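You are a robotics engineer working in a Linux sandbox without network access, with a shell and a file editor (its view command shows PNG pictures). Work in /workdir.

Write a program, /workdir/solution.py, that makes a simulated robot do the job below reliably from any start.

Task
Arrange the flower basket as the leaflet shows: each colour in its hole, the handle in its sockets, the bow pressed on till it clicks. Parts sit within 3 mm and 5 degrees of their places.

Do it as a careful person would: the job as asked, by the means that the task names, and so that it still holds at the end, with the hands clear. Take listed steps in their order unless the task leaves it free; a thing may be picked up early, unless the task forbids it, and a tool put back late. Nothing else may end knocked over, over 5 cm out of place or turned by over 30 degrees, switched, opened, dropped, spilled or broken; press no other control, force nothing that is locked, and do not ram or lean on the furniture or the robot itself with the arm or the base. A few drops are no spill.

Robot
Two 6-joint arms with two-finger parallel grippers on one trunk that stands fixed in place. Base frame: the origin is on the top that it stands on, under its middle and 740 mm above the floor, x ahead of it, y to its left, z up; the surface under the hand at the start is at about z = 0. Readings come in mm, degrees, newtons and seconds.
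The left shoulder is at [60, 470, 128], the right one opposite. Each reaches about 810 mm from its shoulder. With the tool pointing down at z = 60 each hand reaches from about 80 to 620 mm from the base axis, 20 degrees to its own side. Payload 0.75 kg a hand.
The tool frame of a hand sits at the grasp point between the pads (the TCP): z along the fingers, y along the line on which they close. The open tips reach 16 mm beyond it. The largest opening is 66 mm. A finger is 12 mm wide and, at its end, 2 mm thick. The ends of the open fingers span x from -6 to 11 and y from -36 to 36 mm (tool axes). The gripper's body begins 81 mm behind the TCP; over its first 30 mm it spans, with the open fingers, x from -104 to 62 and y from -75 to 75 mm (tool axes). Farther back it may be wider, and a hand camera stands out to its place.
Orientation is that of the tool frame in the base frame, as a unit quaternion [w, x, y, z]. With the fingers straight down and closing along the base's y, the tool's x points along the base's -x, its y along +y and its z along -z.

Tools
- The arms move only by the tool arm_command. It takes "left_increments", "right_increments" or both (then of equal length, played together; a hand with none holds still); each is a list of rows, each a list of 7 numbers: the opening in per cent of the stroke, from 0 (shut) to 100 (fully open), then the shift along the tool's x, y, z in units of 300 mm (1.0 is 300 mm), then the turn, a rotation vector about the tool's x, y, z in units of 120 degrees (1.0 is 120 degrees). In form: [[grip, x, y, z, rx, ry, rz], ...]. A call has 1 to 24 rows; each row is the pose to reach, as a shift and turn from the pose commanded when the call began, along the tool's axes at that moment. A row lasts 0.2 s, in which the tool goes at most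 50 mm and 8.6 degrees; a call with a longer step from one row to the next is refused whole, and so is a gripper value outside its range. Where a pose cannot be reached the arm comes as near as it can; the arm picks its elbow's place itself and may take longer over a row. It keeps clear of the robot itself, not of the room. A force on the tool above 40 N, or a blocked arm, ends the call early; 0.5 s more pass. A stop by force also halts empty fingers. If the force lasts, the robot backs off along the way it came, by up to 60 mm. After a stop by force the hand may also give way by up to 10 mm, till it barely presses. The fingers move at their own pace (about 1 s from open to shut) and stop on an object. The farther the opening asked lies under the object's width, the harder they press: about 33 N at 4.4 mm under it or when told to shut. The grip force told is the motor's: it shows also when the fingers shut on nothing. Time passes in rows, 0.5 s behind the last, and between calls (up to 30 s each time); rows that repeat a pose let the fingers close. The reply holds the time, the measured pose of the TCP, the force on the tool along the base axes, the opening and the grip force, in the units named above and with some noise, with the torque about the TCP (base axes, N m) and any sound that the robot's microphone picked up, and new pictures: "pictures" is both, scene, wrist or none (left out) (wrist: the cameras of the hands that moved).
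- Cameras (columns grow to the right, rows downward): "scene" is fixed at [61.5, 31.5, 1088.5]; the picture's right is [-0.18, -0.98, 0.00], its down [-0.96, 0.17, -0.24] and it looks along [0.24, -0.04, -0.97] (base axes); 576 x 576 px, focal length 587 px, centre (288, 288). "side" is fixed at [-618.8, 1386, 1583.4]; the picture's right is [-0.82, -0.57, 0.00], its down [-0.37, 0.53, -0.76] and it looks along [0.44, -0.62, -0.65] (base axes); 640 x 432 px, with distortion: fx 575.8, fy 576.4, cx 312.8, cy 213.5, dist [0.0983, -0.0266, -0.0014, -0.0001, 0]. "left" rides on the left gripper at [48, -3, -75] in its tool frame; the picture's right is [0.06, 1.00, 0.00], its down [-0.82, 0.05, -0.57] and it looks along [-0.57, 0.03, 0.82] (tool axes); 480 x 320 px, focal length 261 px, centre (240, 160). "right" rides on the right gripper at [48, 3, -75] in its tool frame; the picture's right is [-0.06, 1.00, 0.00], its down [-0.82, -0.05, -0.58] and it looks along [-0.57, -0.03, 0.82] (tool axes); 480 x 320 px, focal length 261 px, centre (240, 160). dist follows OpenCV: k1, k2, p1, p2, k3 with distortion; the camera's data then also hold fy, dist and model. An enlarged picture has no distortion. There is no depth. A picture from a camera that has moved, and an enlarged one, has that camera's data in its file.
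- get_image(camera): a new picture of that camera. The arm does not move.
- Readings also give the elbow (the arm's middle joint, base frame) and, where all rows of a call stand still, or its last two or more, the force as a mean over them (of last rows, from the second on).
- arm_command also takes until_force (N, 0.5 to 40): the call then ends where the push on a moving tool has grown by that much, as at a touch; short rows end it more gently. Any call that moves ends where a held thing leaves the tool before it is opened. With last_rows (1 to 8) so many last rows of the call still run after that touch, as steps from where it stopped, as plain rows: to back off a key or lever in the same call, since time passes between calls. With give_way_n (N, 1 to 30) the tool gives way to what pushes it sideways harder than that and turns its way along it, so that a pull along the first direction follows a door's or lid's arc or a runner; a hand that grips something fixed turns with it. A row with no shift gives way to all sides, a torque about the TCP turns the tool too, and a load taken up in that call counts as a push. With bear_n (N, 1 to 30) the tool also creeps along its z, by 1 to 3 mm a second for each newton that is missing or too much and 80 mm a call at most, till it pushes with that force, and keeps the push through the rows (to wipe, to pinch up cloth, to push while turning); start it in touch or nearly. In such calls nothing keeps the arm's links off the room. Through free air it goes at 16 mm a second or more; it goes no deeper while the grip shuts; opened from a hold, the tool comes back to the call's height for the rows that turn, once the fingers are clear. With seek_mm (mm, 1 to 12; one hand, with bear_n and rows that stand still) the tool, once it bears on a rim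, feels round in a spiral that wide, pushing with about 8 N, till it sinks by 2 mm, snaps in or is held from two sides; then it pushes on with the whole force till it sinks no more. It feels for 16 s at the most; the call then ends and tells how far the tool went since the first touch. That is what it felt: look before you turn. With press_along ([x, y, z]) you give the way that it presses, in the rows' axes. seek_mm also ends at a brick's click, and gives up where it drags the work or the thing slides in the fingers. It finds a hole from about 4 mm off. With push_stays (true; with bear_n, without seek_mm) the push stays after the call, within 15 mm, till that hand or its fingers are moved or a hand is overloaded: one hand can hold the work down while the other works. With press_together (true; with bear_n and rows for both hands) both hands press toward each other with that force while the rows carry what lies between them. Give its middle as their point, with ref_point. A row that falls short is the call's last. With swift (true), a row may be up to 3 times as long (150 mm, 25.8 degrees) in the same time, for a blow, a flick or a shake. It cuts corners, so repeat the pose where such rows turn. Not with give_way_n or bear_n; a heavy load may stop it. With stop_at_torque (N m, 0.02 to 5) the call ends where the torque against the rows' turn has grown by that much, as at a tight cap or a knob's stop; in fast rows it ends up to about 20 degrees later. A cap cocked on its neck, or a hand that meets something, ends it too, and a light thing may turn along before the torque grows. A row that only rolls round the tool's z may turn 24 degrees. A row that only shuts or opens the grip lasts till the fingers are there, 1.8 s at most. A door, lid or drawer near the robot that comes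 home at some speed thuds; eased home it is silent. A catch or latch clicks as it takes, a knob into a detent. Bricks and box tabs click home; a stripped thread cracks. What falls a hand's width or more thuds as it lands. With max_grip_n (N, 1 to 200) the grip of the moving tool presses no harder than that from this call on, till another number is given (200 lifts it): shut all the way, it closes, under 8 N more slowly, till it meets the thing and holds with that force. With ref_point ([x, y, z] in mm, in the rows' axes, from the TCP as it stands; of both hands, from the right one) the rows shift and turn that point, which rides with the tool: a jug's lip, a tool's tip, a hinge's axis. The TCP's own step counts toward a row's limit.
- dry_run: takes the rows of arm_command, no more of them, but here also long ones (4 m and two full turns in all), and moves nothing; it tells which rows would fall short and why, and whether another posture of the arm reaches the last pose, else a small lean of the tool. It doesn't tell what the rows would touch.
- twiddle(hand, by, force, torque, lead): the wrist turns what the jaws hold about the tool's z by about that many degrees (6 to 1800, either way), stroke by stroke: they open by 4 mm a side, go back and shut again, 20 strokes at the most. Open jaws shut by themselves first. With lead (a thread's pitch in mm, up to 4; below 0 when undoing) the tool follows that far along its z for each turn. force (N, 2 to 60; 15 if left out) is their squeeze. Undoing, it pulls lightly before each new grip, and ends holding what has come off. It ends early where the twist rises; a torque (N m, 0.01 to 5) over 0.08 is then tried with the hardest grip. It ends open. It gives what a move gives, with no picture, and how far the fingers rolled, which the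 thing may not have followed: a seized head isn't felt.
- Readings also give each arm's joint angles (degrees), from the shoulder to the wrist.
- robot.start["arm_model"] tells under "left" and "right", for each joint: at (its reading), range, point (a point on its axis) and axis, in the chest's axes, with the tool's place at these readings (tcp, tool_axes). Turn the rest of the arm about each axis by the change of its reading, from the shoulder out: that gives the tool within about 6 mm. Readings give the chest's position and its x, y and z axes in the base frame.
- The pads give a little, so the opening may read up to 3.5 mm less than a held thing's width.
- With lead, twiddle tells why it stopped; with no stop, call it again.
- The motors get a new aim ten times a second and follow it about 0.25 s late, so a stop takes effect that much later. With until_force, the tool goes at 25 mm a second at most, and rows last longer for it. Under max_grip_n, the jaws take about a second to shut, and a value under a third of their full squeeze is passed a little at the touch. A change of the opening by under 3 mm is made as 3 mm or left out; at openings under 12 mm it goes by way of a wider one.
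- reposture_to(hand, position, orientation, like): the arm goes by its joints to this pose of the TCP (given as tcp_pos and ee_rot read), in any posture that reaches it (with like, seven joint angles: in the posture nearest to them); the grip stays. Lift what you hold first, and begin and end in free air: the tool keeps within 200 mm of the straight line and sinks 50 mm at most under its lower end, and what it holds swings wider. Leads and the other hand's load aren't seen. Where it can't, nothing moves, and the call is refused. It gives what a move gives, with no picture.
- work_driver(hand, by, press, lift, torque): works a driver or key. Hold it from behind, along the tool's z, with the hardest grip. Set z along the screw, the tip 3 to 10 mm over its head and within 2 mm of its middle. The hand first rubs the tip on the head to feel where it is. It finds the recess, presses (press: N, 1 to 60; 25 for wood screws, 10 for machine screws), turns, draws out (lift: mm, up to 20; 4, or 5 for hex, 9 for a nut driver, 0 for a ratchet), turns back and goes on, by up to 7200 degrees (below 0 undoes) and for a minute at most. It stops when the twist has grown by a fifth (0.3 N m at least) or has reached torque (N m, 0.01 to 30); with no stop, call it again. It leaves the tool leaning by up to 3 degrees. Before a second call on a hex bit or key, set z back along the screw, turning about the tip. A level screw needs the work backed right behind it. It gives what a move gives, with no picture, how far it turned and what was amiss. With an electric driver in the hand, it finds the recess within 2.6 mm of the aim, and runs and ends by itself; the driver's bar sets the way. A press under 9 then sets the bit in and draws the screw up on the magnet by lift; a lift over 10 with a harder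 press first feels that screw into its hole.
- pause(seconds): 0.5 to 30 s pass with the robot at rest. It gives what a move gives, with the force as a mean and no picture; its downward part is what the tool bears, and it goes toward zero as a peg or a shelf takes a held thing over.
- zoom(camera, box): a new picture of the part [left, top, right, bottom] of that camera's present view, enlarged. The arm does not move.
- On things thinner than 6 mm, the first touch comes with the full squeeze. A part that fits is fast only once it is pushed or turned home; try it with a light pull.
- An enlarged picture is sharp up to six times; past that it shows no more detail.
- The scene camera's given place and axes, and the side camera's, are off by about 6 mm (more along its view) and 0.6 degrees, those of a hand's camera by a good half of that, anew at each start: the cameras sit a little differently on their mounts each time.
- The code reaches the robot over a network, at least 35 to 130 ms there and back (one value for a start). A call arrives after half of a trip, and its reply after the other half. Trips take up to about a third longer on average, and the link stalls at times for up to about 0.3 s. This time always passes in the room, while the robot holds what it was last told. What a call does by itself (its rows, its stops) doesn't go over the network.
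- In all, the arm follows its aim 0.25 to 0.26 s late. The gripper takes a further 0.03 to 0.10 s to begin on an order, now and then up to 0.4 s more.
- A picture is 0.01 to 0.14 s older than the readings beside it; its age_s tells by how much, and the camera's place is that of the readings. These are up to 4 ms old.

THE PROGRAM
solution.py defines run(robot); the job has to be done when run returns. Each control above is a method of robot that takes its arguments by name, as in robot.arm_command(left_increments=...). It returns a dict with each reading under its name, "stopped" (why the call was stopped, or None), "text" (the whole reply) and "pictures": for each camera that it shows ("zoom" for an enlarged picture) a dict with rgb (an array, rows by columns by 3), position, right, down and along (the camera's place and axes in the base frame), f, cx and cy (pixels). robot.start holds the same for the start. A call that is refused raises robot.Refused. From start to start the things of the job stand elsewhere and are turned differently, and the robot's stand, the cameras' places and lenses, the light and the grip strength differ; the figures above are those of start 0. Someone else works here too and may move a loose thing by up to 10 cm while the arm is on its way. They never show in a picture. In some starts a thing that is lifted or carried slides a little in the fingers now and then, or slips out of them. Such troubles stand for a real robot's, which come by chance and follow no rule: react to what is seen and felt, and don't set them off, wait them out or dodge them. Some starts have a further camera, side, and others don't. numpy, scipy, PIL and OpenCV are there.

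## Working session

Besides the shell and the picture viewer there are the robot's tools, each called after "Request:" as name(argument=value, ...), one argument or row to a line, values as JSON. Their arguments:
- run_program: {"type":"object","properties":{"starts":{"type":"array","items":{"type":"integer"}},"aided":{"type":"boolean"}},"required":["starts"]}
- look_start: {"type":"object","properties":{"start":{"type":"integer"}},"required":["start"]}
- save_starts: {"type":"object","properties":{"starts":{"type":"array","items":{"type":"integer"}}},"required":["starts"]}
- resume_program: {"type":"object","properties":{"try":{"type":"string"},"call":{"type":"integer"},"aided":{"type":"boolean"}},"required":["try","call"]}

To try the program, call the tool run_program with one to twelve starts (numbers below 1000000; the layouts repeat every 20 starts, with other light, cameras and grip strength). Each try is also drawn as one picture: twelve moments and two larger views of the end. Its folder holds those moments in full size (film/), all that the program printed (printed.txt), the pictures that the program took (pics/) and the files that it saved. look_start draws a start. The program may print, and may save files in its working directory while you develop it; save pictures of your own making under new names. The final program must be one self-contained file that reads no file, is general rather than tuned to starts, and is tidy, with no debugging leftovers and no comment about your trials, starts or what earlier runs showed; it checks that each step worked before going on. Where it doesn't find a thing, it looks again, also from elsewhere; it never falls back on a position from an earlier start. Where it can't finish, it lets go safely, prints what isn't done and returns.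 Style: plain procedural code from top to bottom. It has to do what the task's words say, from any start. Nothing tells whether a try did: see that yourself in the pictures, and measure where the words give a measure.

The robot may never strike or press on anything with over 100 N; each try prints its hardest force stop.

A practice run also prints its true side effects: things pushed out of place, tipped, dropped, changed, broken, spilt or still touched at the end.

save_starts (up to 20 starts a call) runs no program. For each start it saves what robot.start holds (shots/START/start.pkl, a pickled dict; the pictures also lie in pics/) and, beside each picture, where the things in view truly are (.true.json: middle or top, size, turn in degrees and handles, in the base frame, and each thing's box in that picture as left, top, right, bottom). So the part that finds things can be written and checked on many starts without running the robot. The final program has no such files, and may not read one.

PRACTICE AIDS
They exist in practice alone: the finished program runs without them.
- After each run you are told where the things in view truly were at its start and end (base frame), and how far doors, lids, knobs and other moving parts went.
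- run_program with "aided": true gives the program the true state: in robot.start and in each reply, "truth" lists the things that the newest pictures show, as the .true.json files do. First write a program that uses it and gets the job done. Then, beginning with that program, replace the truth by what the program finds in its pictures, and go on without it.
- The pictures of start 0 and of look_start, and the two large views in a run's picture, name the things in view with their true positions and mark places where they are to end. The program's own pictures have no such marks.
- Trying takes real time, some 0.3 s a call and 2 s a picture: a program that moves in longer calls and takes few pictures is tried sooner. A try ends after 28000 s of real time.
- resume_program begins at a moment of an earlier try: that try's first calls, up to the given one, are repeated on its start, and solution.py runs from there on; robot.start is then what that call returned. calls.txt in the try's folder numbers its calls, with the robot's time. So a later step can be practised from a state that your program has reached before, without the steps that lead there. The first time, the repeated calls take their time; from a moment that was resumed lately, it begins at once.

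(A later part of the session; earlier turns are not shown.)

```bash
cd /workdir && cat src/p6_skills.py
```

```text
# ---------------------------------------------------------------- getting about

def travel(arm, goal):
    """Takes the arm to these joint readings round all obstacles."""
    if ARM[arm]['aim_lost']:
        reset_aim(arm)
    for margin, count in ((16, 25), (15, 50), (9, 80), (4, 120)):
        path = find_path(arm, goal, margin, count)
        if path is not None:
            solids = surroundings(arm)
            note('travel', arm, margin, len(path))
            return sweep(arm, path, lambda q: (gaps_along(arm, q, solids) * [1, 3]).min(1))
        if norm(goal - park_joints(arm)) > 1 and not ARM[OTHER[arm]]['load']:
            park(OTHER[arm])
    raise Trouble('the ' + arm + ' arm found no free way')


def park(arm):
    if abs(ARM[arm]['q'] - park_joints(arm)).max() > 4:
        travel(arm, park_joints(arm))


def draw_up(arm, rise):
    """Draws the tool straight up by this much, or as far as the arm reaches. True if it went all the way."""
    tool, T = pose(arm)
    points = tool + np.linspace(0, rise, 13)[:, None] * way_out(T)
    reached = np.cumprod(leeway(joints_for(arm, points[1:], T)) > -5).sum()
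    line(arm, points[reached], T, 3.5, False)
    return reached == 12


def watch(arm, name, points, radius, along=None):
    """Takes an empty hand to where its camera sees these points of a thing. True if there is such a place."""
    q = viewpoint(arm, points, obstacles(but=[name]) + arm_solids(OTHER[arm]), radius, along)
    if q is not None:
        ARM[arm]['opening'] = STROKE
        travel(arm, q)
        look_by_hand(arm)
    return q is not None


# ---------------------------------------------------------------- finding

ORDER = ['block', *HOLES, 'handle', 'bow']


def overview():
    """Pictures of the work top, taken by the hands from high up."""
    pictures = []
    for arm in ARMS:
        for x, y, z, heading, lean in FURTHER_VIEWS:
            q = joints_for(arm, np.array([x, SIDE[arm] * y, z]), pointing(SIDE[arm] * heading, lean))
            if gaps_along(arm, q[None], surroundings(arm)).min() > 18:
                travel(arm, q)
                pictures.append(look_by_hand(arm))
        park(arm)
    return pictures


def relocate(name, p, R):
    """Notes a thing's new pose. What is fitted into the basket goes along with it."""
    p0, R0 = where(name)
    spin = turn(turn_of(R @ R0.T))
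    whole = name in ('basket', 'block') and fitted(name)
    for thing in [THING[other] for other in THING if fitted(other)] if whole else [THING[name]]:
        thing.update(p=p + spin @ (thing['p'] - p0), R=spin @ thing['R'])


def sits(name):
    """True if a part that rests is in its place."""
    if not fitted(ANCHOR[name]):
        return False
    (p, R), (goal, axes) = where(name), goal_of(name)
    note('sits', name, p - goal, turn_of(as_held(name, R, axes) @ axes.T))
    if name == 'bow':
        return STATE['clicked'] and norm(p - goal) < 8
    height, tilt = {'block': (2.4, 2.5), 'handle': (7.0, 3.0)}.get(name, (4.0, 15.0))
    return norm((p - goal)[:2]) < 6 and abs(p - goal)[2] < height and angle(R[:, 2], axes[:, 2]) < tilt


def find(name, tiles, pictures):
    """Searches the scene camera's pictures and those of the hands for a thing."""
    score, p, R = best_guess(name, tiles + pictures, len(tiles))
    if score < 0.45:
        score, p, R = best_guess(name, tiles + pictures)
    note('find', name, score, p, R is not None and R[:, 2])
    if p is None or score < 0.25 and not confirmed(name, tiles, p, R, False):
        THING.pop(name, None)
    elif name in ('basket', 'block') and fitted(name):
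        relocate(name, p, as_held(name, R, THING[name]['R']))
    else:
        THING[name] = {'p': p, 'R': R, 'views': [], 'fitted': name == 'basket'}


def look_round(pictures=None):
    """Checks that all things are where they were, and searches for those that are not."""
    for arm in ARMS:
        park(arm)
    if 'leaflet' not in THING:
        find('leaflet', [look_closely('scene', [[x, y, 0] for x in (130, 280) for y in (-330, 330)], 0)], [])
    tiles = [look_closely('scene', corners_of([x, y, 10], [150, 185, 0]), 0) for x in (-180, 100) for y in (-335, 0, 335)]
    for name in ['basket'] * (not fitted('block')) + ORDER:
        if not holder(name) and (name not in THING or not confirmed(name, tiles, *where(name))):
            note('missing', name, name in THING)
            was_fitted, pictures = fitted(name), pictures or overview()
            find(name, tiles, pictures)
            if was_fitted and name in THING and not fitted(name):
                accept(name)


def refit(name, views, older=()):
    """Fits a resting thing to new pictures and to those that showed it there before."""
    thing = THING[name]
    every = [*views, *older]
    loose = looseness(name)
    score, p, R = climb(name, every, thing['p'][None], thing['R'][None], loose, lambda p, R: likelihood(name, p, R), (1.2, 0.8, 0.5, 0.3))
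    p, R, shares, cov = fit_outline(name, every, p, as_held(name, R, thing['R']), 0.6 * loose, (2, 1.5, 1, 0.8, 0.8))
    note('refit', name, 'score', score, 'shares', shares, 'p', p, 'z', R[:, 2], 'moved', p - thing['p'], angle(R[:, 2], thing['R'][:, 2]))
    if shares[:len(views)].max() < 0.45 or score < 0.2:
        del THING[name]
        raise Trouble('the ' + name + ' is not where it was')
    relocate(name, p, R)
    thing['views'] = every[:4]


def inspect(name):
    """Looks at a resting thing from near by, with the scene camera as a second eye."""
    p, R = where(name)
    points = extent(name, p, R)
    middle = np.array([p, (p + points.mean(0)) / 2 if name == 'handle' else p - 0.5 * STEM.get(name, 0) * R[:, 2]])
    for arm in sorted(ARMS, key=lambda arm: norm(ARM[arm]['base'][0] - p)):
        older = [look_closely('scene', points, 25)]
        if watch(arm, name, middle, norm(points - middle.mean(0)).max()):
            return refit(name, [look_closely(arm, points, 15)], older)
    refit(name, older)


# ---------------------------------------------------------------- picking up

def holder(name):
    return next((arm for arm in ARMS if ARM[arm]['load'] and ARM[arm]['load'][0] == name), None)


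def hold(arm, name, p, R):
    """Notes that the arm holds a part, which has this pose now."""
    tool, T = pose(arm)
    ARM[arm]['load'] = (name, (p - tool) @ T, T.T @ R)


def present_grasp(arm):
    state = ARM[arm]
    return grasp(*state['load'][1:], state['width'], min(state['width'] + 10, STROKE), 0)


def best_fit(arm):
    """How well the held part can be fitted as it is held, and in which pose."""
    name = ARM[arm]['load'][0]
    return best_pose(arm, name, present_grasp(arm), *goal_of(name), RISE[name], obstacles(but=[name]))


def as_held(name, R, like):
    """Of the poses that look the same as R, the one nearest to like."""
    if name in HOLES:
        return swing(like[:, 2], R[:, 2]) @ like
    return R @ about(2, 180.0 * (R[:, 1] @ like[:, 1] < 0))


def pick(name, arm, grip, at):
    """Picks a part up with this grasp."""
    state, thing = ARM[arm], THING[name]
    park(OTHER[arm])
    P, T = tool_for((grip['p'], grip['R']), *at)
    way, rise = way_out(T), lift_of(name, at[1])
    set_opening(arm, grip['opening'])
    travel(arm, joints_for(arm, P + (rise + 8) * way, T))
    line(arm, P + rise * way, T, 4.0)
    look_by_hand(arm)
    refit(name, [look_closely(arm, extent(name, *at), 12)], thing['views'])
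    at = thing['p'], as_held(name, levelled(name, thing['R']), at[1])
    P, T = tool_for((grip['p'], grip['R']), *at)
    state['way_back'] = P + rise * way, T
    if rise > 30:
        line(arm, P + 26 * way, T, 6.0)
    home_in(arm, P, T, np.array([[3, 0, 12.0]]), way, 4.0, 0.9)
    set_opening(arm, 0, max_grip_n=10 if name in HOLES else 25)
    note('width', state['width'])
    if not -5 < state['width'] - grip['width'] < 4 or state['width'] < 1.2:
        set_opening(arm, grip['opening'])
        del THING[name]
        raise Trouble('the fingers missed the ' + name)
    state['held_width'] = state['width']
    hold(arm, name, *at)
    thing['views'] = []
    line(arm, pose(arm)[0] + 0.45 * rise * way, T, 3.0, False)
    line(arm, P + rise * way, T, 8.0)
    state['way_back'] = None
    if name != 'handle':
        check_load(arm, [look_closely(arm, extent(name, *where(name)), 15)])


def check_load(arm, views):
    """Fits what the arm holds to the pictures."""
    name, place, axes = ARM[arm]['load']
    p0, R0 = where(name)
    T = pose(arm)[1]

    def prior(p, R):
        return np.exp(-0.05 * norm((p - p0) @ T / [5, 1.5, 5]) ** 2 - 0.15 / len(views) * norm(turn_of(R @ R0.T) @ T / [8, 15, 8]) ** 2)

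    places = p0 + np.array([[x, 0, z] for x in (-4, 0, 4) for z in (-8, -4, 0, 4)]) @ T.T
    pivoted = crossed(places, turn(np.arange(-24, 25, 1.5)[:, None] * T[:, 1]) @ R0)
    score, p, R = climb(name, views, *pivoted, np.r_[2, 2, 2, np.full(3, 1.5 if name == 'handle' else 4)], prior, (1.5, 1.0, 0.5, 0.3))
    doubt = [3, 0.5, 3, 1.5, 8, 5] if name == 'bow' else [3, 1, 3, 5, 8, 5]
    p, R, shares, _ = fit_outline(name, views, p0, R0, doubt, (2, 1.5, 1, 0.8, 0.8), T, (p, as_held(name, R, R0)))
    hold(arm, name, p, R)
    note('load', name, 'score', score, 'shares', shares, 'in hand', ARM[arm]['load'][1], 'change', ARM[arm]['load'][1] - place, turn_of(ARM[arm]['load'][2] @ axes.T))
    return shares.max() > 0.45


def let_go(arm, rise):
    """Opens the fingers and draws the hand up."""
    state = ARM[arm]
    name, opening = state['load'][0], present_grasp(arm)['opening']
    THING[name] = dict(zip('pR', where(name)), views=[], fitted=False)
    state['load'] = None
    set_opening(arm, opening)
    tool, T = pose(arm)
    line(arm, tool + 0.4 * rise * way_out(T), T, 4.0)
    line(arm, tool + rise * way_out(T), T, 8.0)
    state['way_back'] = None


def lay_down(arm):
    """Sets the held part down on the board, where it can be picked up well."""
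    name = ARM[arm]['load'][0]
    drops = (1, 3, 6) + (11, 17, 25, 35) * (name in HOLES)
    score, p, R = best_rest(arm, name, present_grasp(arm), resting_places(name, fitting_grasps(name)), drops)
    if p is None and name not in HOLES:
        middles, radii = arm_spheres(arm, ARM[arm]['q'], present_grasp(arm)['opening'], ARM[arm]['load'])
        p, R = free_poses(name, BOARD_Z + where(name)[0][2] - (middles[0, :, 2] - radii).min(), where(name)[1])
        score, p, R = best_rest(arm, name, present_grasp(arm), (p, R, -norm(p - where(name)[0]) / 100))
    note('lay', name, score, p)
    if p is None:
        raise Trouble('there is no place to lay the ' + name + ' down')
    P, T = tool_for(ARM[arm]['load'][1:], p, R)
    travel(arm, joints_for(arm, P + 28 * Z, T))
    line(arm, P + 10 * Z, T, 6.0)
    home_in(arm, P, T, np.array([[3, 0, 12.0]]), Z, 3.5)
    let_go(arm, 28)
    inspect(name)


def take(name, plan):
    """Picks a part up by this plan and, unless it can be fitted as it is held, lays it down again."""
    if plan is None:
        raise Trouble('the hands cannot get at the ' + name)
    _, arm, grip, at, ready = plan
    note('plan', name, plan[0], arm, grip['p'], grip['R'][:, 2], ready)
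    ARM[arm]['ready'] = ready
    pick(name, arm, grip, at)
    if not ready:
        lay_down(arm)


def fetch(name):
    """Picks a part up so that it can be fitted. Returns the arm."""
    for arm in ARMS:
        if ARM[arm]['load'] and not (holder(name) == arm and ARM[arm]['ready'] and best_fit(arm)[0] > -np.inf):
            lay_down(arm)
    for _ in range(5):
        if holder(name):
            return holder(name)
        plan = plan_pick(name)
        other = in_the_way(name, plan)
        if other:
            inspect(other)
            take(other, plan_pick(other, aside=True))
        else:
            take(name, plan)
    raise Trouble('the ' + name + ' could not be taken so that it fits')


# ---------------------------------------------------------------- fitting

DEPTH = dict({name: HOLE_DEPTH for name in HOLES}, block=36 - BLOCK_RISE, handle=PIN - 1, bow=STUD_TOP - STUD_FOOT)
ENDS = dict({name: np.array([-STEM[name] * Z]) for name in HOLES}, block=np.array([[0, -65, -36.0], [0, 65, -36]]),
            handle=np.array([[0, -SPAN, -LEG - PIN], [0, SPAN, -LEG - PIN]]), bow=np.zeros((1, 3)))


def above(arm, height):
    """The tool's pose that holds its part this high above its place."""
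    name = ARM[arm]['load'][0]
    p, R = goal_of(name)
    return tool_for(ARM[arm]['load'][1:], p + height * R[:, 2], as_held(name, R, where(name)[1]))


def miss_of(name):
    """How far the part's ends lie beside and above their places."""
    p, R = where(name)
    goal, axes = goal_of(name)
    return (p + ENDS[name] @ R.T - goal - ENDS[name] @ as_held(name, axes, R).T) @ axes


def close_ups(name, eyes):
    """Enlarged pictures of a part and of where it goes in."""
    goal, axes = goal_of(name)
    mouths = goal + (ENDS[name] + DEPTH[name] * Z) @ axes.T
    views = [look_closely(eye, np.vstack([extent(name, *where(name)), mouths]), 16) for eye in eyes]
    if name == 'handle':
        views += [look_closely(eye, [mouth - 5 * Z, mouth + 45 * Z], 22) for eye in eyes[1:] for mouth in mouths]
    return views


def measure(arm, eyes):
    """Measures the held part against the part that takes it. Returns its miss."""
    name = ARM[arm]['load'][0]
    anchor = ANCHOR[name]
    views = close_ups(name, eyes)
    doubt = [1.5, 1, 1, 0.3, 0.5, 0.3] if anchor == 'handle' else [0.4, 0.4, 0.2 * (anchor == 'block') + 0.01, 0.01, 0.01, 0.3]
    p, R, shares, _ = fit_outline(anchor, views, *where(anchor), doubt)
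    note('anchor', anchor, shares, p - where(anchor)[0], turn_of(R @ where(anchor)[1].T))
    if shares.max() < 0.4:
        raise Trouble('the ' + anchor + ' is not where it was')
    relocate(anchor, p, R)
    anchored = [on_anchor(cam, anchor) for cam in views]
    note('shifts', *[(a['p'] - b['p']).round(1) for a, b in zip(anchored, views)], np.array([a['doubt'] for a in anchored]))
    if not check_load(arm, anchored):
        ARM[arm]['ready'] = False
        raise Trouble('the ' + name + ' is not seen in the fingers')
    note('miss', miss_of(name).ravel())
    return miss_of(name)


def lower(arm, height, step, within=None):
    name, place, axes = ARM[arm]['load']
    home_in(arm, *above(arm, height), place + ENDS[name] @ axes.T, Z, step, within)


def lead_in(arm):
    """Carries the held part to its place, lines it up by sight and lowers its ends in. Returns the cameras that watch it."""
    state = ARM[arm]
    name, depth = state['load'][0], DEPTH[state['load'][0]]
    score, p, R = best_fit(arm)
    note('bring', name, score)
    state['clicked'] = False
    if score == -np.inf:
        raise Trouble('the ' + name + ' cannot be fitted as it is held')
    travel(arm, joints_for(arm, *tool_for(state['load'][1:], p + RISE[name] * Z, R)))
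    look_by_hand(arm)
    state['way_back'] = pose(arm)
    line(arm, *above(arm, RISE[name] - 9), 4.0)
    goal, axes = goal_of(name)
    mouths = goal + (ENDS[name] + depth * Z) @ axes.T
    points = np.vstack([mouths + Z, mouths + 10 * Z])
    if name in ('handle', 'bow'):
        points = np.vstack([points, goal + np.array([[0, 0.8, 0], [0, -0.8, 0]]) @ axes.T * (SPAN if name == 'handle' else 25) + 11 * Z])
    watched = watch(OTHER[arm], name, points, norm(points - points.mean(0)).max() + 20, unit(pose(arm)[1][:, 1] * [1, 1, 0]))
    eyes = ['scene'] + [arm] * (name != 'handle') + [OTHER[arm]] * watched
    checkpoint(name + '_over')
    for attempt in range(6):
        measure(arm, eyes)
        if rate(arm, name, present_grasp(arm), goal[None], as_held(name, axes, where(name)[1])[None], depth, obstacles(but=[name]))[0] == -np.inf:
            state['ready'] = state['ready'] and attempt == 0
            raise Trouble('the ' + name + ' has shifted in the fingers')
        if attempt or name == 'handle':
            line(arm, *above(arm, RISE[name] - 12), 2.0)
            measure(arm, eyes)
        for allowed in (0.9, 1.3, 2.2 if name == 'handle' else 1.8):
            lower(arm, depth + 4, 2.5, 0.9)
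            beside = norm(measure(arm, eyes)[:, :2]).max()
            if not allowed < beside < 3.5:
                break
        if beside <= allowed:
            for _ in range(2):
                lower(arm, depth - 7, 2.0)
                sunk = depth - measure(arm, eyes)[:, 2].max()
                if sunk > 3.5 or state['clicked']:
                    return eyes
                if sunk < 1.5:
                    break
        draw_up(arm, RISE[name] - 6 - miss_of(name)[:, 2].min())
    raise Trouble('the ' + name + ' did not go in')


def click_on(arm):
    """Presses the bow on till it clicks: in the grip or, if it slides there, with the shut fingertips."""
    state = ARM[arm]
    set_opening(arm, 0, max_grip_n=200)
    press(arm, state['load'][1], 9.0)
    let_go(arm, 30)
    if not state['clicked']:
        set_opening(arm, 0)
        state['way_back'] = tool, T = pose(arm)
        tips = np.array([3, 0, 16.5])
        home_in(arm, goal_of('bow')[0] + 22 * Z - T @ tips, T, tips[None], Z, 4.0, 1.2)
        home_in(arm, goal_of('bow')[0] + 17 * Z - T @ tips, T, tips[None], Z, 3.0)
        press(arm, tips, 10.0)
        line(arm, tool, T, 6.0)
        state['way_back'] = None
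        set_opening(arm, 30)
    STATE['clicked'] = state['clicked']


def put_in(arm):
    """Fits the held part and checks how it sits."""
    name = ARM[arm]['load'][0]
    eyes = lead_in(arm)
    checkpoint(name + '_in')
    lower(arm, 2.0 if name in (*HOLES, 'bow') else -1.0, 3.5)
    note('down', miss_of(name).ravel(), ARM[arm]['force'])
    click_on(arm) if name == 'bow' else let_go(arm, 40)
    refit(name, [on_anchor(cam, ANCHOR[name]) for cam in close_ups(name, eyes)])
    if not accept(name):
        raise Trouble('the ' + name + ' does not sit in its place')


def accept(name):
    """Notes a part as fitted if it sits in its place."""
    if sits(name):
        (p, R), (goal, axes) = where(name), goal_of(name)
        if name in HOLES:
            p, R = np.r_[p[:2], goal[2]], swing(Z, np.r_[(p - goal)[:2], STEM[name]]) @ axes
        elif name == 'handle':
            p, R = goal, axes
        THING[name].update(p=p, R=as_held(name, R, axes), views=[], fitted=True)
    return fitted(name)


def recover():
    """Draws the hands back into free air."""
    for arm in ARMS:
        way_back, ARM[arm]['way_back'] = ARM[arm]['way_back'], None
        if way_back:
            if not draw_up(arm, max(way_back[0][2] - pose(arm)[0][2], 0)):
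                line(arm, *way_back, 4.0, False)


def fit(name):
    """Takes a close look at a part and, unless it sits in its place, puts it there."""
    for thing in ['basket', name] if name == 'block' else [name]:
        if thing not in THING:
            raise Trouble('the ' + thing + ' was not found')
        if not holder(name):
            inspect(thing)
    if holder(name) or not accept(name):
        put_in(fetch(name))


def arrange():
    """Fits all parts in the leaflet's order, each with a few tries, and looks over all of them between the steps."""
    tries = dict.fromkeys(ORDER, 0)
    while max(tries.values()) < 8:
        name = (undone() or ORDER)[0]
        try:
            recover()
            look_round()
            if not undone():
                return
            name = undone()[0]
            checkpoint(name)
            fit(name)
        except (Trouble, STATE['robot'].Refused) as trouble:
            print('Trying again:', trouble)
            note('TROUBLE', trouble)
        tries[name] += 1
    raise Trouble('there were too many tries at the ' + name)


def undone():
    return [name for name in ORDER if not fitted(name)]


def withdraw():
    """Sets down whatever the hands still hold, and takes them out of the way."""
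    for arm in ARMS:
        for step in (recover, lambda: ARM[arm]['load'] and lay_down(arm), lambda: 'pole' in STATE and park(arm)):
            try:
                step()
            except (Trouble, STATE['robot'].Refused) as trouble:
                print('While withdrawing:', trouble)
```

```bash
cd /workdir && cat src/p5_planning.py
```

```text
# ---------------------------------------------------------------- planning

def grasp(place, R, width, opening, merit, final=True):
    """A way to hold a thing: its pose in the tool frame, the openings, and whether it can be fitted from there."""
    return {'p': np.array(place, float), 'R': R, 'width': width, 'opening': opening, 'merit': merit, 'final': final}


def slanted(pitch, skew=0.0):
    """The axes, in the tool frame, of a thing that hangs at this slant within the pads' plane and this skew out of it."""
    return about(1, pitch) @ about(0, 180.0 + skew)


def flower_grasps(name):
    seen = 18 if STEM[name] > 70 else 35
    grasps = [grasp([2.5, 0, 8], slanted(pitch), 21, 32, -abs(pitch - 20) / 30 - 2 * (not 0 <= pitch <= seen))
              for pitch in range(-55, 56, 5)]
    for pitch, skew in itertools.product(range(-120, 121, 10), (0, -15, 15, -30, 30, -42, 42)):
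        if abs(pitch) > 40:
            grasps.append(grasp([2.5, 0, 8], slanted(pitch, skew), 21 + abs(skew) / 14, 29 + abs(skew) / 14, -1 - abs(skew) / 15, False))
        if abs(pitch) > 50 and not skew:
            R = slanted(pitch)
            grasps += [grasp([3, 0, 12.5] + 21 * R[:, 2], R, 9.5, 18, -5, False), grasp([3, 0, 13.5] + 34 * R[:, 2], R, 5, 15, -8, False)]
    return grasps


def upright_grasps(held_at, depth, width, opening):
    """For a thing that is held across its x, at this point of it and this far along the fingers."""
    turns = [slanted(pitch) @ about(2, 90.0) for pitch in range(-45, 46, 5)]
    return [grasp([3, 0, depth] - R @ held_at, R, width, opening, -angle(-R[:, 2], Z) / 30) for R in turns]


GRASPS = {name: flower_grasps(name) for name in HOLES}
GRASPS.update(block=upright_grasps(-8 * Z, 10, 56, STROKE), handle=upright_grasps(0 * Z, 9, 11, 26),
              bow=upright_grasps(9 * Z, 10.5, 14, 26) + [dict(grip, merit=grip['merit'] - 3) for grip in upright_grasps(9 * Z, 14, 14, 22)])
RISE = dict({name: 50.0 for name in HOLES}, block=42.0, handle=54.0, bow=32.0)


def same_poses(name, p, R):
    """All poses in which a thing looks as it does at these."""
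    spins = about(2, np.arange(0, 360, 10.0) if name in HOLES else np.array([0, 180.0]))
    R = np.reshape(R, (-1, 1, 3, 3)) @ spins
    return np.repeat(np.reshape(p, (-1, 3)), len(spins), 0), R.reshape(-1, 3, 3)


def tool_for(hold, p, R):
    """The tool's pose when a thing, at this pose in the tool frame, has the pose p, R."""
    T = R @ hold[1].T
    return p - T @ hold[0], T


def way_out(T):
    """Upward, but within the plane between the pads."""
    return unit(Z - T[..., 2:, 1] * T[..., 1])


def leeway(q):
    """Degrees to the nearest limit of the joints. The wrist bends less far toward the block on its back."""
    high = Q_HIGH - np.maximum(0, -25 * np.cos(np.radians(q[..., 5:]))) * [0, 0, 0, 0, 1, 0]
    return np.minimum(q - Q_LOW, high - q).min(-1)


def rate(arm, name, grip, p, R, rise, solids):
    """How well the hand gets at the thing, at each of these poses, with this grasp. Hopeless ones are -inf."""
    P, T = tool_for((grip['p'], grip['R']), p, R)
    q = joints_for(arm, P + np.array([0, 0.3, 0.6, 1])[:, None, None] * rise * way_out(T), T)
    room = leeway(q).min(0)
    good = np.nonzero((room > 2) & (abs(T[:, 2, 1]) < 0.65))[0]
    scores = np.full(len(P), -np.inf)
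    if len(good):
        low = clearance(*arm_spheres(arm, q[0, good], grip['opening']), FLOOR)
        good = good[low > 1.2]
    if len(good):
        middles, radii = arm_spheres(arm, q[:, good].reshape(-1, 6), grip['opening'])
        radii = np.where(radii > 0, radii + 3, 0)
        gap = np.minimum(clearance(middles, radii, solids, 10.0), clearance(middles[:, radii > 0], radii[radii > 0], FLOOR, 10.0))
        gap = gap.reshape(4, -1).min(0)
        lean = angle(T[good, :, 2], -Z)
        merit = grip['merit'] - 8 / (1 + gap.clip(0)) - 12 / room[good] - 12 * abs(T[good, 2, 1]) - (lean / 60) ** 4
        scores[good] = np.where(gap > 1, merit, -np.inf)
    return scores


def best_pose(arm, name, grip, p, R, rise, solids):
    """Of all the poses that look the same, the one that suits this grasp best, and its score."""
    p, R = same_poses(name, p, R)
    scores = rate(arm, name, grip, p, R, rise, solids)
    return scores.max(), p[scores.argmax()], R[scores.argmax()]


def surroundings(arm):
    """The solids that an arm, with what it holds, has to keep clear of."""
    return obstacles(but=(ARM[arm]['load'] or ())[:1]) + arm_solids(OTHER[arm], extra=8.0)


def gaps_along(arm, q, solids):
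    """The gaps that the arm leaves to the solids and, at a third of their size, to the floor."""
    middles, radii = arm_spheres(arm, q, max(ARM[arm]['width'], ARM[arm]['opening']), ARM[arm]['load'])
    gaps = np.column_stack([clearance(middles, radii, solids), clearance(middles, radii, FLOOR, 90.0) / 3])
    for blocked in ARM[arm]['blocked']:
        gaps[:, 0] = np.minimum(gaps[:, 0], distance_moved(q, blocked) / 4 - 15)
    return np.where(leeway(q)[:, None] > -3, gaps, -100)


def distance_moved(a, b):
    return (np.radians(abs(a - b)) * [520, 520, 420, 200, 260, 130]).sum(-1) * 0.7


def stations(arm, ends, count):
    """Joint readings that a path may lead through: round its ends, and high up between them."""
    random = np.random.default_rng(count)
    p, R = true_chain(arm, ends[0] + random.uniform(0, 1, (count, 1)) * (ends[1] - ends[0]))[:2]
    nodes = [[park_joints(arm)], joints_for(arm, p + random.uniform([-120, -60, 30], [30, 60, 260], (count, 3)), R)]
    for end, other in (ends, ends[::-1]):
        p, R = true_chain(arm, end)[:2]
        shifts = unit(random.normal([0, 0, 0.8], 1, (count, 3))) * random.uniform(25, 220, (count, 1))
        shifts[:12] = np.kron([[30], [70], [140]], [Z, -R[:, 2], -X, unit(ARM[arm]['base'][0] - p) + Z])
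        near = joints_for(arm, p + shifts, R)
        blend = random.uniform(0, 1, (count, 1)) * (random.uniform(size=(count, 6)) < 0.5)
        nodes += [near, near + blend * (other - near), near + blend * (park_joints(arm) - near)]
    return np.vstack(nodes)


def find_path(arm, goal, margin, count):
    """Waypoints for the joints that keep this margin from everything, as far as the path's two ends allow."""
    solids = surroundings(arm)
    ends = np.array([ARM[arm]['q'], goal])
    at_ends = np.minimum(gaps_along(arm, ends, solids), margin) - [1.5, 0.7]
    nodes = stations(arm, ends, count)
    nodes = np.vstack([ends, nodes[(leeway(nodes) > 2) & (gaps_along(arm, nodes, solids).min(1) > margin)]])
    lengths = distance_moved(nodes[:, None], nodes) + 60
    tolls, cleared = np.zeros(len(nodes)), set()
    for _ in range(6 * count):
        way, before = [1], dijkstra(lengths + tolls, indices=0, return_predecessors=True)[1]
        while way[0] > 0:
            way.insert(0, before[way[0]])
        if way[0] < 0:
            break
        for a, b in sorted(set(zip(way, way[1:])) - cleared):
            q = np.linspace(nodes[a], nodes[b], int(lengths[a, b] / 14))
            needed = (at_ends + distance_moved(q[:, None], ends)[..., None] * [0.15, 0.06]).min(1).clip(max=margin)
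            if np.any(gaps_along(arm, q, solids) < needed):
                lengths[a, b] = lengths[b, a] = np.inf
                tolls[[a, b]] += 60
                break
            cleared.add((a, b))
        else:
            return nodes[way[1:]]
    return None


def viewpoint(arm, points, solids, radius, along=None):
    """Joint readings from which the hand's camera sees the points, and this far round them, if it can along this line."""
    middle = points.mean(0)
    random = np.random.default_rng(0)
    count = 8000
    reach = max(160.0, 2.0 * radius) + random.uniform(0, 1, count) ** 1.5 * 160
    dip, heading = random.uniform(15, 80, count), random.uniform(0, 360, count)
    R = about(2, heading) @ about(1, 90 + dip) @ about(2, random.normal(-90, 45, count)) @ about(0, -9.0)
    eyes = middle - reach[:, None] * (R @ about(0, 9.0))[..., 2]
    q = joints_for(arm, *tool_for(ARM[arm]['mount'], eyes, R))
    merit = -reach / 100 - 10 / leeway(q).clip(1) - distance_moved(q, ARM[arm]['q']) / 1500
    if along is None:
        merit -= abs(dip - 45) / 25 + 6 * (0.7 - np.sin(np.radians(angle(eyes - middle, STATE['scene']['p'] - middle)))).clip(0)
    else:
        merit -= abs(dip - 35) / 20 + 3 * (about(2, heading)[..., 1] @ along) ** 2
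    order = np.argsort(-merit)
    order = order[leeway(q[order]) > 4]
    place, axes = ARM[arm]['mount']
    cam = dict(hand_camera(arm), p=place, R=axes, tool=(0 * Z, np.eye(3)), width=STROKE, rgb=np.zeros((320, 480)))
    uv = project(cam, place + (points - eyes[order, None]) @ R[order] @ axes.T)
    order = order[(in_picture(cam, uv, 20) & (sample(finger_mask(cam, 7), uv) == 0)).all(1)]
    for first in range(0, len(order), 60):
        some = order[first:first + 60]
        for point in points:
            some = some[in_sight(eyes[some], point, solids) > 1.5] if len(some) else some
        if len(some):
            some = some[(gaps_along(arm, q[some], surroundings(arm)) > [20, 13]).all(1)]
        if len(some):
            return q[some[0]]
    return None


def goal_of(name):
    """Where a part belongs, going by the part that takes it."""
    if name in HOLES:
        p, R = where('block')
        return p + R @ [*HOLES[name], STEM[name] - HOLE_DEPTH], R
    p, R = where('handle' if name == 'bow' else 'basket')
    return p + R[:, 2] * {'block': BLOCK_RISE, 'handle': LEG + 1, 'bow': STUD_FOOT}[name], R


def levelled(name, R):
    """The pose of a flower or the bow, spun about its long axis till the fingers would close level on it."""
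    if name == 'bow':
        return tool_axes(Z - R[2, 1] * R[:, 1], R[:, 1])
    if name not in HOLES or R[2, 2] > 0.95:
        return R
    return tool_axes(R[:, 2], np.cross(Z, R[:, 2]))


def fitting_grasps(name):
    """The arms and grasps with which a part can be put in its place, and their scores there.

    A part may pivot a little in the fingers, so a grasp counts for less if its neighbours do not work.
    """
    solids = obstacles(but=[name])
    grips = [grip for grip in GRASPS[name] if grip['final']]
    apart = np.array([[norm(turn_of(a['R'].T @ b['R'])) + (a['width'] != b['width']) * 90 for a in grips] for b in grips])
    found = []
    for arm in ARMS:
        scores = np.array([best_pose(arm, name, grip, *goal_of(name), RISE[name], solids)[0] for grip in grips])
        risks = ((apart < 6) * 1.5 + (apart < 11)) @ np.isinf(scores)
        found += [(score - risk, arm, grip) for score, risk, grip in zip(scores, risks, grips) if score > -np.inf]
    return found


def lift_of(name, R):
    """How far a part is lifted straight up from where it rests."""
    return 25.0 if name in HOLES and R[2, 2] < 0.9 else RISE[name]


def free_poses(name, height, R):
    """Poses of a part on the board, at this height and turned from R about the upright, that are clear of all else."""
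    spots = np.array([[x, s * y, height] for s in (1, -1) for x in (-115, -80, -45, -10, 20) for y in (0, 70, 130, 180, 230, 290, 350)])
    p, R = crossed(spots, about(2, np.arange(0, 360, 30.0)) @ R)
    spheres = as_spheres(SHAPE[name]['solids'])
    middles = p[:, None] + spheres[:, :3] @ np.swapaxes(R, 1, 2)
    free = clearance(middles, spheres[:, 3], obstacles(but=[name])) > 24
    free &= np.all(abs(middles[..., :2]) < np.subtract(BOARD_HALF, 14), (1, 2))
    return p[free], R[free]


def resting_places(name, fitting):
    """Free poses on the board from which a part can be picked up and fitted, and how well."""
    lying = about(1, np.degrees(np.arccos(9.5 / STEM[name]))) if name in HOLES else np.eye(3)
    p, R = free_poses(name, BOARD_Z + {'block': 36, 'bow': 0}.get(name, 11), lying)
    p, R = np.repeat(p, 2, 0), (R[:, None] @ about(2, np.array([0, 180.0]))).reshape(-1, 3, 3)
    solids = obstacles(but=[name])
    scores = np.full(len(p), -30.0)
    for score, arm, grip in sorted(fitting, key=lambda entry: -entry[0])[:24]:
        scores = np.maximum(scores, rate(arm, name, grip, p, R, lift_of(name, lying), solids) + score - grip['merit'])
    scores = np.repeat(scores.reshape(-1, 2).max(1), 2) - norm(p - where(name)[0]) / 400
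    best = np.argsort(-scores)[:160]
    return p[best], R[best], scores[best]


def best_rest(arm, name, grip, places, drops=(1, 3, 6)):
    """Of these places, the one that is best for letting a part go from this grasp, just above the board, and its score.

    Where a flower's head cannot be brought low, its stem slants down to the board.
    """
    p, R, later = places
    if name in HOLES and abs(grip['R'][1, 2]) > 0.1:
        p, R, later = *same_poses(name, p[:60], R[:60]), np.repeat(later[:60], 36)
    elif name in HOLES:
        R = R @ tool_axes(grip['R'][:, 2], Y).T @ grip['R']
    solids = obstacles(but=[name])
    for drop in drops if len(p) else ():
        slanting = turn(unit(np.cross(R[..., 2], Z)) * np.degrees(max(drop - 4, 0) / STEM.get(name, np.inf))) @ R
        scores = rate(arm, name, grip, p + drop * Z, slanting, 25.0, solids) + later - grip['merit'] - drop / 2
        if scores.max() > -np.inf:
            return scores.max(), p[scores.argmax()] + drop * Z, slanting[scores.argmax()]
    return -np.inf, None, None


def plan_pick(name, ignoring=(), aside=False):
    """The best way to pick a part up: score, arm, grasp, pose, and whether it can be fitted straight away. None if there is no way."""
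    p, R = where(name)
    R = levelled(name, R)
    solids = obstacles(but=[name, *ignoring])
    fitting = fitting_grasps(name)
    direct, indirect = [], []
    for score, arm, grip in [] if aside else fitting:
        here, *at = best_pose(arm, name, grip, p, R, lift_of(name, R), solids)
        direct += [(score + here - grip['merit'], arm, grip, at, True)] * bool(here > -np.inf)
    if max([plan[0] for plan in direct], default=-np.inf) < -9 and name != 'handle':
        picks = [(*best_pose(arm, name, grip, p, R, lift_of(name, R), solids), arm, grip) for arm in ARMS for grip in GRASPS[name]]
        picks = sorted([pick for pick in picks if pick[0] > -np.inf], key=lambda pick: -pick[0])
        places = resting_places(name, fitting) if picks else None
        for here, p1, R1, arm, grip in picks[:60]:
            there = best_rest(arm, name, grip, places)[0] if len(indirect) < 12 else -np.inf
            indirect += [(here + there - 2, arm, grip, (p1, R1), False)] * bool(there > -np.inf)
    return max(direct + indirect, key=lambda plan: plan[0], default=None)


def in_the_way(name, plan):
    """A loose part that is better laid aside before this one is picked up by this plan, if there is one."""
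    score = plan[0] if plan else -np.inf
    if score > -17:
        return None
    distances = {other: norm((where(other)[0] - where(name)[0])[:2]) for other in (*HOLES, 'bow')
                 if other != name and other in THING and not fitted(other)}
    near = [other for other in sorted(distances, key=distances.get) if distances[other] < 170]
    for size in (1, 2):
        groups = itertools.combinations(near[:4], size)
        better, group = max([((plan_pick(name, group) or [-np.inf])[0], group) for group in groups], default=(-np.inf, None))
        if better > score + 3:
            return group[0]
    return None
```

```bash
cd /workdir && cat src/p4_seeing.py
```

```text
# ---------------------------------------------------------------- seeing the parts

# Each colour as a direction in the plane of tints, its spread in degrees and its least strength.
COLOURS = {'red': (-21, 6, 0.6), 'yellow': (21, 4, 0.6), 'blue': (163, 11, 0.25), 'pink': (-50, 12, 0.09),
           'purple': (-114, 11, 0.2), 'green': (73, 10, 0.25), 'orange': (8, 4, 0.9), 'stem': (64, 13, 0.22),
           'block': (108, 11, 0.17), 'liner': (39, 9, 0.25), 'handle': (12, 7, 0.22), 'bow': (-32, 7, 0.4)}


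def colour_image(cam, colour):
    """The picture, with a fourth channel that tells how much each pixel is of this colour."""
    images = cam.setdefault('images', {})
    if colour not in images:
        for old in [key for key in images if isinstance(key, str)][:-2]:
            del images[old]
        smooth = cv2.GaussianBlur(cam['rgb'].astype(np.float32), (0, 0), 0.8)
        tint = tints(smooth) - STATE['neutral'][cam['name']]
        light = smooth.max(-1)
        if colour == 'white':
            share = np.exp(-(tint[..., 0] / 0.17) ** 2 - (tint[..., 1] / 0.07) ** 2) * np.clip(light / 60 - 1, 0, 1)
        else:
            hue, spread, least = COLOURS[colour]
            along, across = np.moveaxis(tint @ about(2, hue)[:2, :2], -1, 0)
            width = np.hypot(0.045, along * np.radians(spread))
            share = np.exp(-(across / width) ** 4 / 16) * np.clip(2 * along / least - 1, 0, 1) * np.clip(light / 14 - 1, 0, 1)
        images[colour] = np.dstack([smooth + 0.5, 255 * share * (finger_mask(cam) == 0)]).astype(np.uint8)
    return images[colour]


def colours_at(cam, colour, uv):
    return sample(colour_image(cam, colour), uv) * np.float32([1, 1, 1, 1 / 255])


def silhouette(points, eye):
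    """Where outline points appear from the eye, their outward normals, and which of them count."""
    points = np.asarray(points)
    sight = unit(points[:, :3] - eye[..., None, :])
    across = np.cross(points[:, 3:6], sight)
    normals = unit(across)
    facing, crease = (normals * points[:, 7:]).sum(-1), norm(points[:, 7:]) > 1.0001
    normals *= np.where(crease & (facing < 0), -1, 1)[..., None]
    counts = np.where(crease, abs(facing) >= 1, facing >= 0.6 * norm(np.cross(sight, points[:, 7:])))
    return points[:, :3] + points[:, 6:7] * normals, normals, counts & (norm(across) > 0.12)


def edge_strength(inside, just_inside, just_outside, outside):
    return inside[..., 3] * (1 - 0.7 * outside[..., 3]) * norm(just_inside[..., :3] - just_outside[..., :3])


def behind_head(points, eye):
    sight = unit(eye[..., None, :] - points)
    return norm(points + sight * np.maximum(-(points * sight).sum(-1, keepdims=True), 0)) < 10.5


def match(name, views, p, R, width=2.0, parts=2):
    """How well the pictures show the thing, or the first parts of its outline, at each of these poses: from 0 to 1."""
    if len(p) > 3000:
        return np.r_[match(name, views, p[:3000], R[:3000], width, parts), match(name, views, p[3000:], R[3000:], width, parts)]
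    scores = []
    for colour, _, points in SHAPE[name]['outline'][:parts]:
        found, sought = np.zeros(len(p)), np.zeros(len(p))
        for cam in views:
            some = in_picture(cam, project(cam, p), -60) | (len(views) < 4)
            if not some.any():
                continue
            eyes = np.einsum('nij,ni->nj', R[some], cam['p'] - p[some])
            P, N, counts = silhouette(points, eyes)
            uv = project(cam, p[some, None] + np.stack([P - width * N, P + width * N]) @ np.swapaxes(R[some], 1, 2))
            inside, outside = colours_at(cam, colour, uv)
            counts &= in_picture(cam, uv[0]) & (sample(finger_mask(cam), uv[0]) == 0)
            if colour == 'stem':
                sunk = (R[some, 2, 2:] > 0.95) & (p[some, 2:] + P[..., 2] < 38 + 25 * (abs(p[some, 1:2]) < 100))
                counts &= ~behind_head(P, eyes) & ~sunk
            found[some] += (np.minimum(edge_strength(inside, inside, outside, outside) / 30, 1) * counts).sum(1)
            sought[some] += counts.sum(1)
        scores.append(found / (sought + 0.3 * min(len(points), 50)) + 0.02)
    return scores[0] ** 0.65 * scores[-1] ** 0.35


def edge_offsets(cam, colour, P, N, reach):
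    """How far along its normal each outline point finds an edge of this colour, and how surely."""
    pixel = np.median(norm(P - cam['p'])) / cam['f']
    step = max(pixel / 2, reach / 16)
    near, far = max(1, round(1.2 * pixel / step)), max(2, round(max(2.2 * pixel, 0.7) / step))
    count = int(np.ceil(max(reach, 1.5 * pixel) / step)) + 1
    offsets = np.arange(-count - far, count + far + 1) * step
    profile = colours_at(cam, colour, project(cam, P[:, None] + offsets[:, None] * N[:, None]))
    parts = [profile[:, far + k:len(offsets) - far + k] for k in (-far, -near, near, far)]
    offsets = offsets[far:-far]
    strength = edge_strength(*parts)
    contrast = norm(parts[1][..., :3] - parts[2][..., :3])
    peaks = (contrast[:, 1:-1] >= contrast[:, :-2]) & (contrast[:, 1:-1] >= contrast[:, 2:])
    best = 1 + (strength[:, 1:-1] * peaks * np.exp(-(offsets[1:-1] / (count * step)) ** 2)).argmax(1)
    each = np.arange(len(P))
    a, b, c = contrast[each, best - 1], contrast[each, best], contrast[each, best + 1]
    shift = np.clip((c - a) / np.maximum(2 * (2 * b - a - c), 1e-3), -0.5, 0.5)
    return offsets[best] + shift * step, np.minimum(strength[each, best] / 10, 1) * peaks[each, best - 1], pixel


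def unhidden(name, cam, p, R):
    """The outline's parts, with only the points that this camera can see."""
    solids = obstacles(but=[name]) + [solid for arm in ARMS if arm != cam['name'] for solid in arm_solids(arm, cam['arms'][arm])]
    if name == 'basket':
        solids += placed(SHAPE[name]['solids'][:-1], p, R)
    if name == 'handle':
        solids += [(middle, axes, half, radius - 1.2) for middle, axes, half, radius in placed(SHAPE[name]['solids'], p, R)]
    parts = []
    for colour, rough, points in SHAPE[name]['outline']:
        P, _, counts = silhouette(points, (cam['p'] - p) @ R)
        if colour == 'stem':
            counts &= ~behind_head(P, (cam['p'] - p) @ R)
        P = p + P @ R.T
        uv = project(cam, P)
        seen = counts & in_picture(cam, uv, 3) & (sample(finger_mask(cam), uv) == 0)
        seen[seen] = in_sight(cam['p'], P[seen], solids) > 0
        parts.append((colour, rough, np.asarray(points)[seen]))
    return parts


def fit_outline(name, views, p, R, doubt, reaches=(3, 2, 1.2, 0.8, 0.8), axes=np.eye(3), start=None):
    """Fits a thing, thought to be at this pose give or take doubt (mm, degrees), to its edges in the views.

    In each view the outline may be a little swollen or shrunk, and the camera a little out of place.
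    Returns the pose, the share of its outline that each view confirms, and the pose's covariance.
    """
    both = np.kron(np.eye(2), axes)
    prior = both @ np.diag(1 / np.r_[doubt[:3], np.radians(doubt[3:])] ** 2) @ both.T
    p0, R0 = p, R
    p, R = start or (p, R)
    outlines = [unhidden(name, cam, p, R) for cam in views]
    swell = np.zeros((len(views), 2))
    for reach in reaches:
        H, g, shares = prior.copy(), prior @ np.r_[p0 - p, np.radians(turn_of(R0 @ R.T))], []
        for i, cam in enumerate(views):
            M, found = np.zeros((7, 7)), []
            for k, (colour, rough, points) in enumerate(outlines[i]):
                if len(points):
                    P, N, _ = silhouette(points, (cam['p'] - p) @ R)
                    P, N = P @ R.T, N @ R.T
                    offset, sure, pixel = edge_offsets(cam, colour, p + P + swell[i, k] * N, N, reach + 1.5 * rough)
                    error = np.hypot(0.4 * pixel, rough)
                    weight = sure / (1 + (offset / (1.5 * error + 0.7 * max(reach - 0.8, 0.2))) ** 2) ** 2 / (1.5 * error) ** 2
                    rows = np.column_stack([N, np.cross(P, N), offset + swell[i, k], np.ones(len(P))])
                    S = rows.T * weight @ rows
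                    swell[i, k] = np.clip(S[7, 6] / (S[7, 7] + 1 / 0.3 ** 2), -0.7, 0.7)
                    M += S[:7, :7] - np.outer(S[7, :7], S[7, :7]) / (S[7, 7] + 1 / 0.3 ** 2)
                    found += list(sure * (abs(offset) < 2 * error + 0.4))
            M -= M[:, :3] @ np.linalg.solve(M[:3, :3] + np.eye(3) / cam.get('doubt', 0.4) ** 2, M[:3])
            H, g = H + M[:6, :6], g + M[:6, 6]
            shares.append(np.sum(found) / max(len(found), 12))
        step = np.linalg.solve(H, g)
        p, R = p + step[:3], turn(np.degrees(step[3:])) @ R
    return p, R, np.array(shares), np.linalg.inv(H)


def floor_height(p):
    return BOARD_Z * np.all(abs(p[..., :2]) < BOARD_HALF, -1)


def spots_of(cam, colour, height, size):
    """Places, this high above the floor, round which the picture shows a patch of the colour."""
    xs, ys = np.arange(-380, 300, 3.0), np.arange(-540, 540, 3.0)
    P = np.stack([*np.meshgrid(xs, ys, indexing='ij'), np.zeros((len(xs), len(ys)))], -1)
    P[..., 2] = floor_height(P) + height
    uv = project(cam, P)
    share = colours_at(cam, colour, uv)[..., 3] * in_picture(cam, uv)
    kernel = disk(size / 3).astype(np.float32)
    share = cv2.filter2D(share.astype(np.float32), -1, kernel / kernel.sum())
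    P = P[(share > 0.35) & (share > 0.85 * cv2.dilate(share, disk(9)))]
    return P[clearance(P[:, None], 0.0, placed(SHAPE['leaflet']['solids'], *where('leaflet')), 5.0) > 0] if 'leaflet' in THING else P


def leading(scores, p, count, apart, each):
    """The best few of each of the best groups of places."""
    scores, chosen = scores.copy(), []
    for _ in range(count):
        if len(scores) and scores.max() > 0.1:
            alike = np.nonzero(norm(p - p[scores.argmax()]) < apart)[0]
            chosen += list(alike[np.argsort(-scores[alike])[:each]])
            scores[alike] = 0
    return np.array(chosen, int)


def crossed(places, turns):
    return np.repeat(places, len(turns), 0), np.tile(turns, (len(places), 1, 1))


def fitted(name):
    return name in THING and THING[name]['fitted']


def hole_mouths():
    block = [THING['block']['p'] + THING['block']['R'] @ [x, y, 0] for x, y in HOLES.values() if fitted('block')]
    return np.array(RACK_HOLES + block)


def likelihood(name, p, R):
    """How likely a loose thing is to rest in each of these poses."""
    if name not in HOLES:
        return np.ones(len(p))
    tips = p - STEM[name] * R[..., 2]
    in_hole = (norm((tips + HOLE_DEPTH * R[..., 2])[:, None] - hole_mouths()).min(1) < 4) & (R[:, 2, 2] > 0.99)
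    stems = p[:, None] - np.array([0.4, 0.6, 0.8, 0.97])[:, None] * STEM[name] * R[:, None, :, 2]
    solids = FLOOR + obstacles(but=[name])
    head, stem = clearance(p[:, None], 11.0, solids, 8.0), clearance(stems, 2.5, solids, 8.0)
    lying = np.exp(-((p[:, 2] - floor_height(p) - 11) / 3) ** 2 - ((tips[:, 2] - floor_height(tips) - 2.5) / 3.5) ** 2)
    leaning = np.exp(-(head / np.where(head < 0, 7, 12)) ** 2 - (stem / np.where(stem < 0, 7, 12)) ** 2)
    return np.where(in_hole, 1.0, 0.3 + 0.45 * leaning + 0.25 * lying * (np.minimum(head, stem) > -4))


def flower_guesses(name, views, first):
    """Poses in the holes, and with the head wherever the pictures show a ball of its colour."""
    heads = [np.zeros((0, 3))]
    for cam in views[:first]:
        spots = spots_of(cam, name, 11, 13)
        spots = spots[leading(match(name, [cam], *crossed(spots, np.eye(3)[None]), 2.5, 1), spots, 12 if name == 'white' else 4, 8, 2)]
        sight = (cam['p'] - spots) / (cam['p'] - spots)[:, 2:]
        heads += [spots + rise * sight for rise in range(0, 130, 6)]
    heads = np.vstack(heads)
    scores = match(name, views, *crossed(heads, np.eye(3)[None]), 2.5, 1) * (1 + 0.15 * (heads[:, 2] < 19))
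    ways = np.array(ball([0, 0, 0], 0, 900))[:, 3:6]
    lying = crossed(heads[leading(scores, heads, 8 if name == 'white' else 5, 9, 1)], tool_axes(ways, [0.6, 0.64, 0.48]))
    standing = crossed(hole_mouths() + (STEM[name] - HOLE_DEPTH) * Z, np.eye(3)[None])
    return np.vstack([lying[0], standing[0]]), np.vstack([lying[1], standing[1]])


def guesses(name, views, first):
    """Poses in which a thing may be. The first of the views suggest them."""
    if name in HOLES:
        return flower_guesses(name, views, first)
    if name == 'leaflet':
        places = np.array([[x, y, 0.0] for x in range(140, 240, 3) for y in range(-180, 181, 4)])
        return crossed(places, about(2, np.arange(-6, 6.1, 1.5)))
    if name == 'handle':
        R = about(1, np.arange(-9, 9.1, 0.5))
        return STAND + LEG * R[..., 2], R
    colour, height, size = {'block': ('block', 36, 44), 'basket': ('liner', LINER_Z - BOARD_Z, 56), 'bow': ('bow', 8, 7)}[name]
    if name == 'block' and fitted(name):
        height += LINER_Z - BOARD_Z - BLOCK_RISE + 1
    found = []
    for cam in views[:first]:
        spots = spots_of(cam, colour, height, size) - 8 * Z * (name == 'bow')
        p, R = crossed(spots[::len(spots) // 800 + 1], about(2, np.arange(-90, 90, 4.0)))
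        best = leading(match(name, [cam], p, R), p, 4, 15, 8)
        found.append((p[best], R[best]))
    return np.vstack([p for p, _ in found]), np.vstack([R for _, R in found])


def looseness(name):
    """How far, in millimetres and degrees, a thing that rests may lie from a guess."""
    kinds = {'leaflet': [3, 3, 0.1, 0.1, 0.1, 1], 'handle': [3, 1, 1, 0.5, 1.5, 0.5], 'basket': [3, 3, 0.1, 0.1, 0.1, 2],
             'block': [3, 3, 0.7, 1, 1, 3], 'bow': [3, 3, 2, 6, 6, 5]}
    return np.array(kinds.get(name, [2.5, 2.5, 2, 6, 6, 6]))


def climb(name, views, p, R, loose, prior, spreads=(0.8, 0.6, 0.4, 0.25)):
    """Betters the best of these poses by random steps. Returns the best score and its pose."""
    random = np.random.default_rng(0)
    scores = match(name, views, p, R, 2.5) * prior(p, R)
    for spread in spreads:
        top = np.repeat(np.r_[np.argsort(-scores)[:5], leading(scores, p, 4, 12, 1)], 50)
        jitter = random.normal(0, spread, (len(top), 6)) * loose * (np.arange(len(top)) % 50 > 0)[:, None]
        p, R = p[top] + jitter[:, :3], turn(jitter[:, 3:]) @ R[top]
        scores = match(name, views, p, R, 1.4 + min(spread, 1.1)) * prior(p, R)
    k = scores.argmax()
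    return scores[k], p[k], R[k]


def best_guess(name, views, first=None):
    """How well the pictures show a loose thing at best, and at which pose."""
    p, R = guesses(name, views, first)
    known = [where(name)] if name in THING else []
    for place, axes in known + ([goal_of(name)] if fitted(ANCHOR.get(name)) else []):
        p, R = np.vstack([p, place]), np.vstack([R, axes[None]])
    if not len(p):
        return 0.0, None, None
    return climb(name, views, p, R, looseness(name), lambda p, R: likelihood(name, p, R))


def confirmed(name, views, p, R, if_hidden=True):
    """True if the pictures show the thing at this pose. A flower in its hole may lean to any side."""
    views = [cam for cam in views if sum(len(points) for _, _, points in unhidden(name, cam, p, R)) >= 15]
    leans = name in HOLES and R[2, 2] > 0.95
    doubt, reaches = ([2.5, 2.5, 0.5, 2, 2, 0.5], (4, 2.5, 1.5, 1)) if leans else ([1, 1, 0.5, 0.5, 0.5, 0.5], (1.5, 1, 1))
    return fit_outline(name, views, p, R, doubt, reaches)[2].max() > (0.35 if leans else 0.6) if views else if_hidden


def on_anchor(cam, name):
    """The camera, shifted across its view till the thing stands where it is known to be."""
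    p, R = where(name)
    seen, _, share, spread = fit_outline(name, [dict(cam, doubt=0.05)], p, R, [0.5, 0.5, 0.1, 0.01, 0.01, 0.01], (1.3, 1, 0.8, 0.8), cam['R'])
    if share[0] < 0.6 or norm(p - seen) > 1.5:
        return dict(cam, doubt=0.6)
    moved = dict(cam, p=cam['p'] + p - seen, doubt=np.clip(1.5 * np.sqrt(np.trace(spread[:3, :3])), 0.2, 0.6))
    return dict(moved, tool=(cam['tool'][0] + p - seen, cam['tool'][1])) if 'tool' in cam else moved


def extent(name, p, R):
    """Points that span a thing."""
    spheres = as_spheres(SHAPE[name]['solids'])
    points = p + np.vstack([spheres[:, :3] + spheres[:, 3:] * way for way in (X, Y, Z, -X, -Y, -Z)]) @ R.T
    return points[ConvexHull(points).vertices]
```

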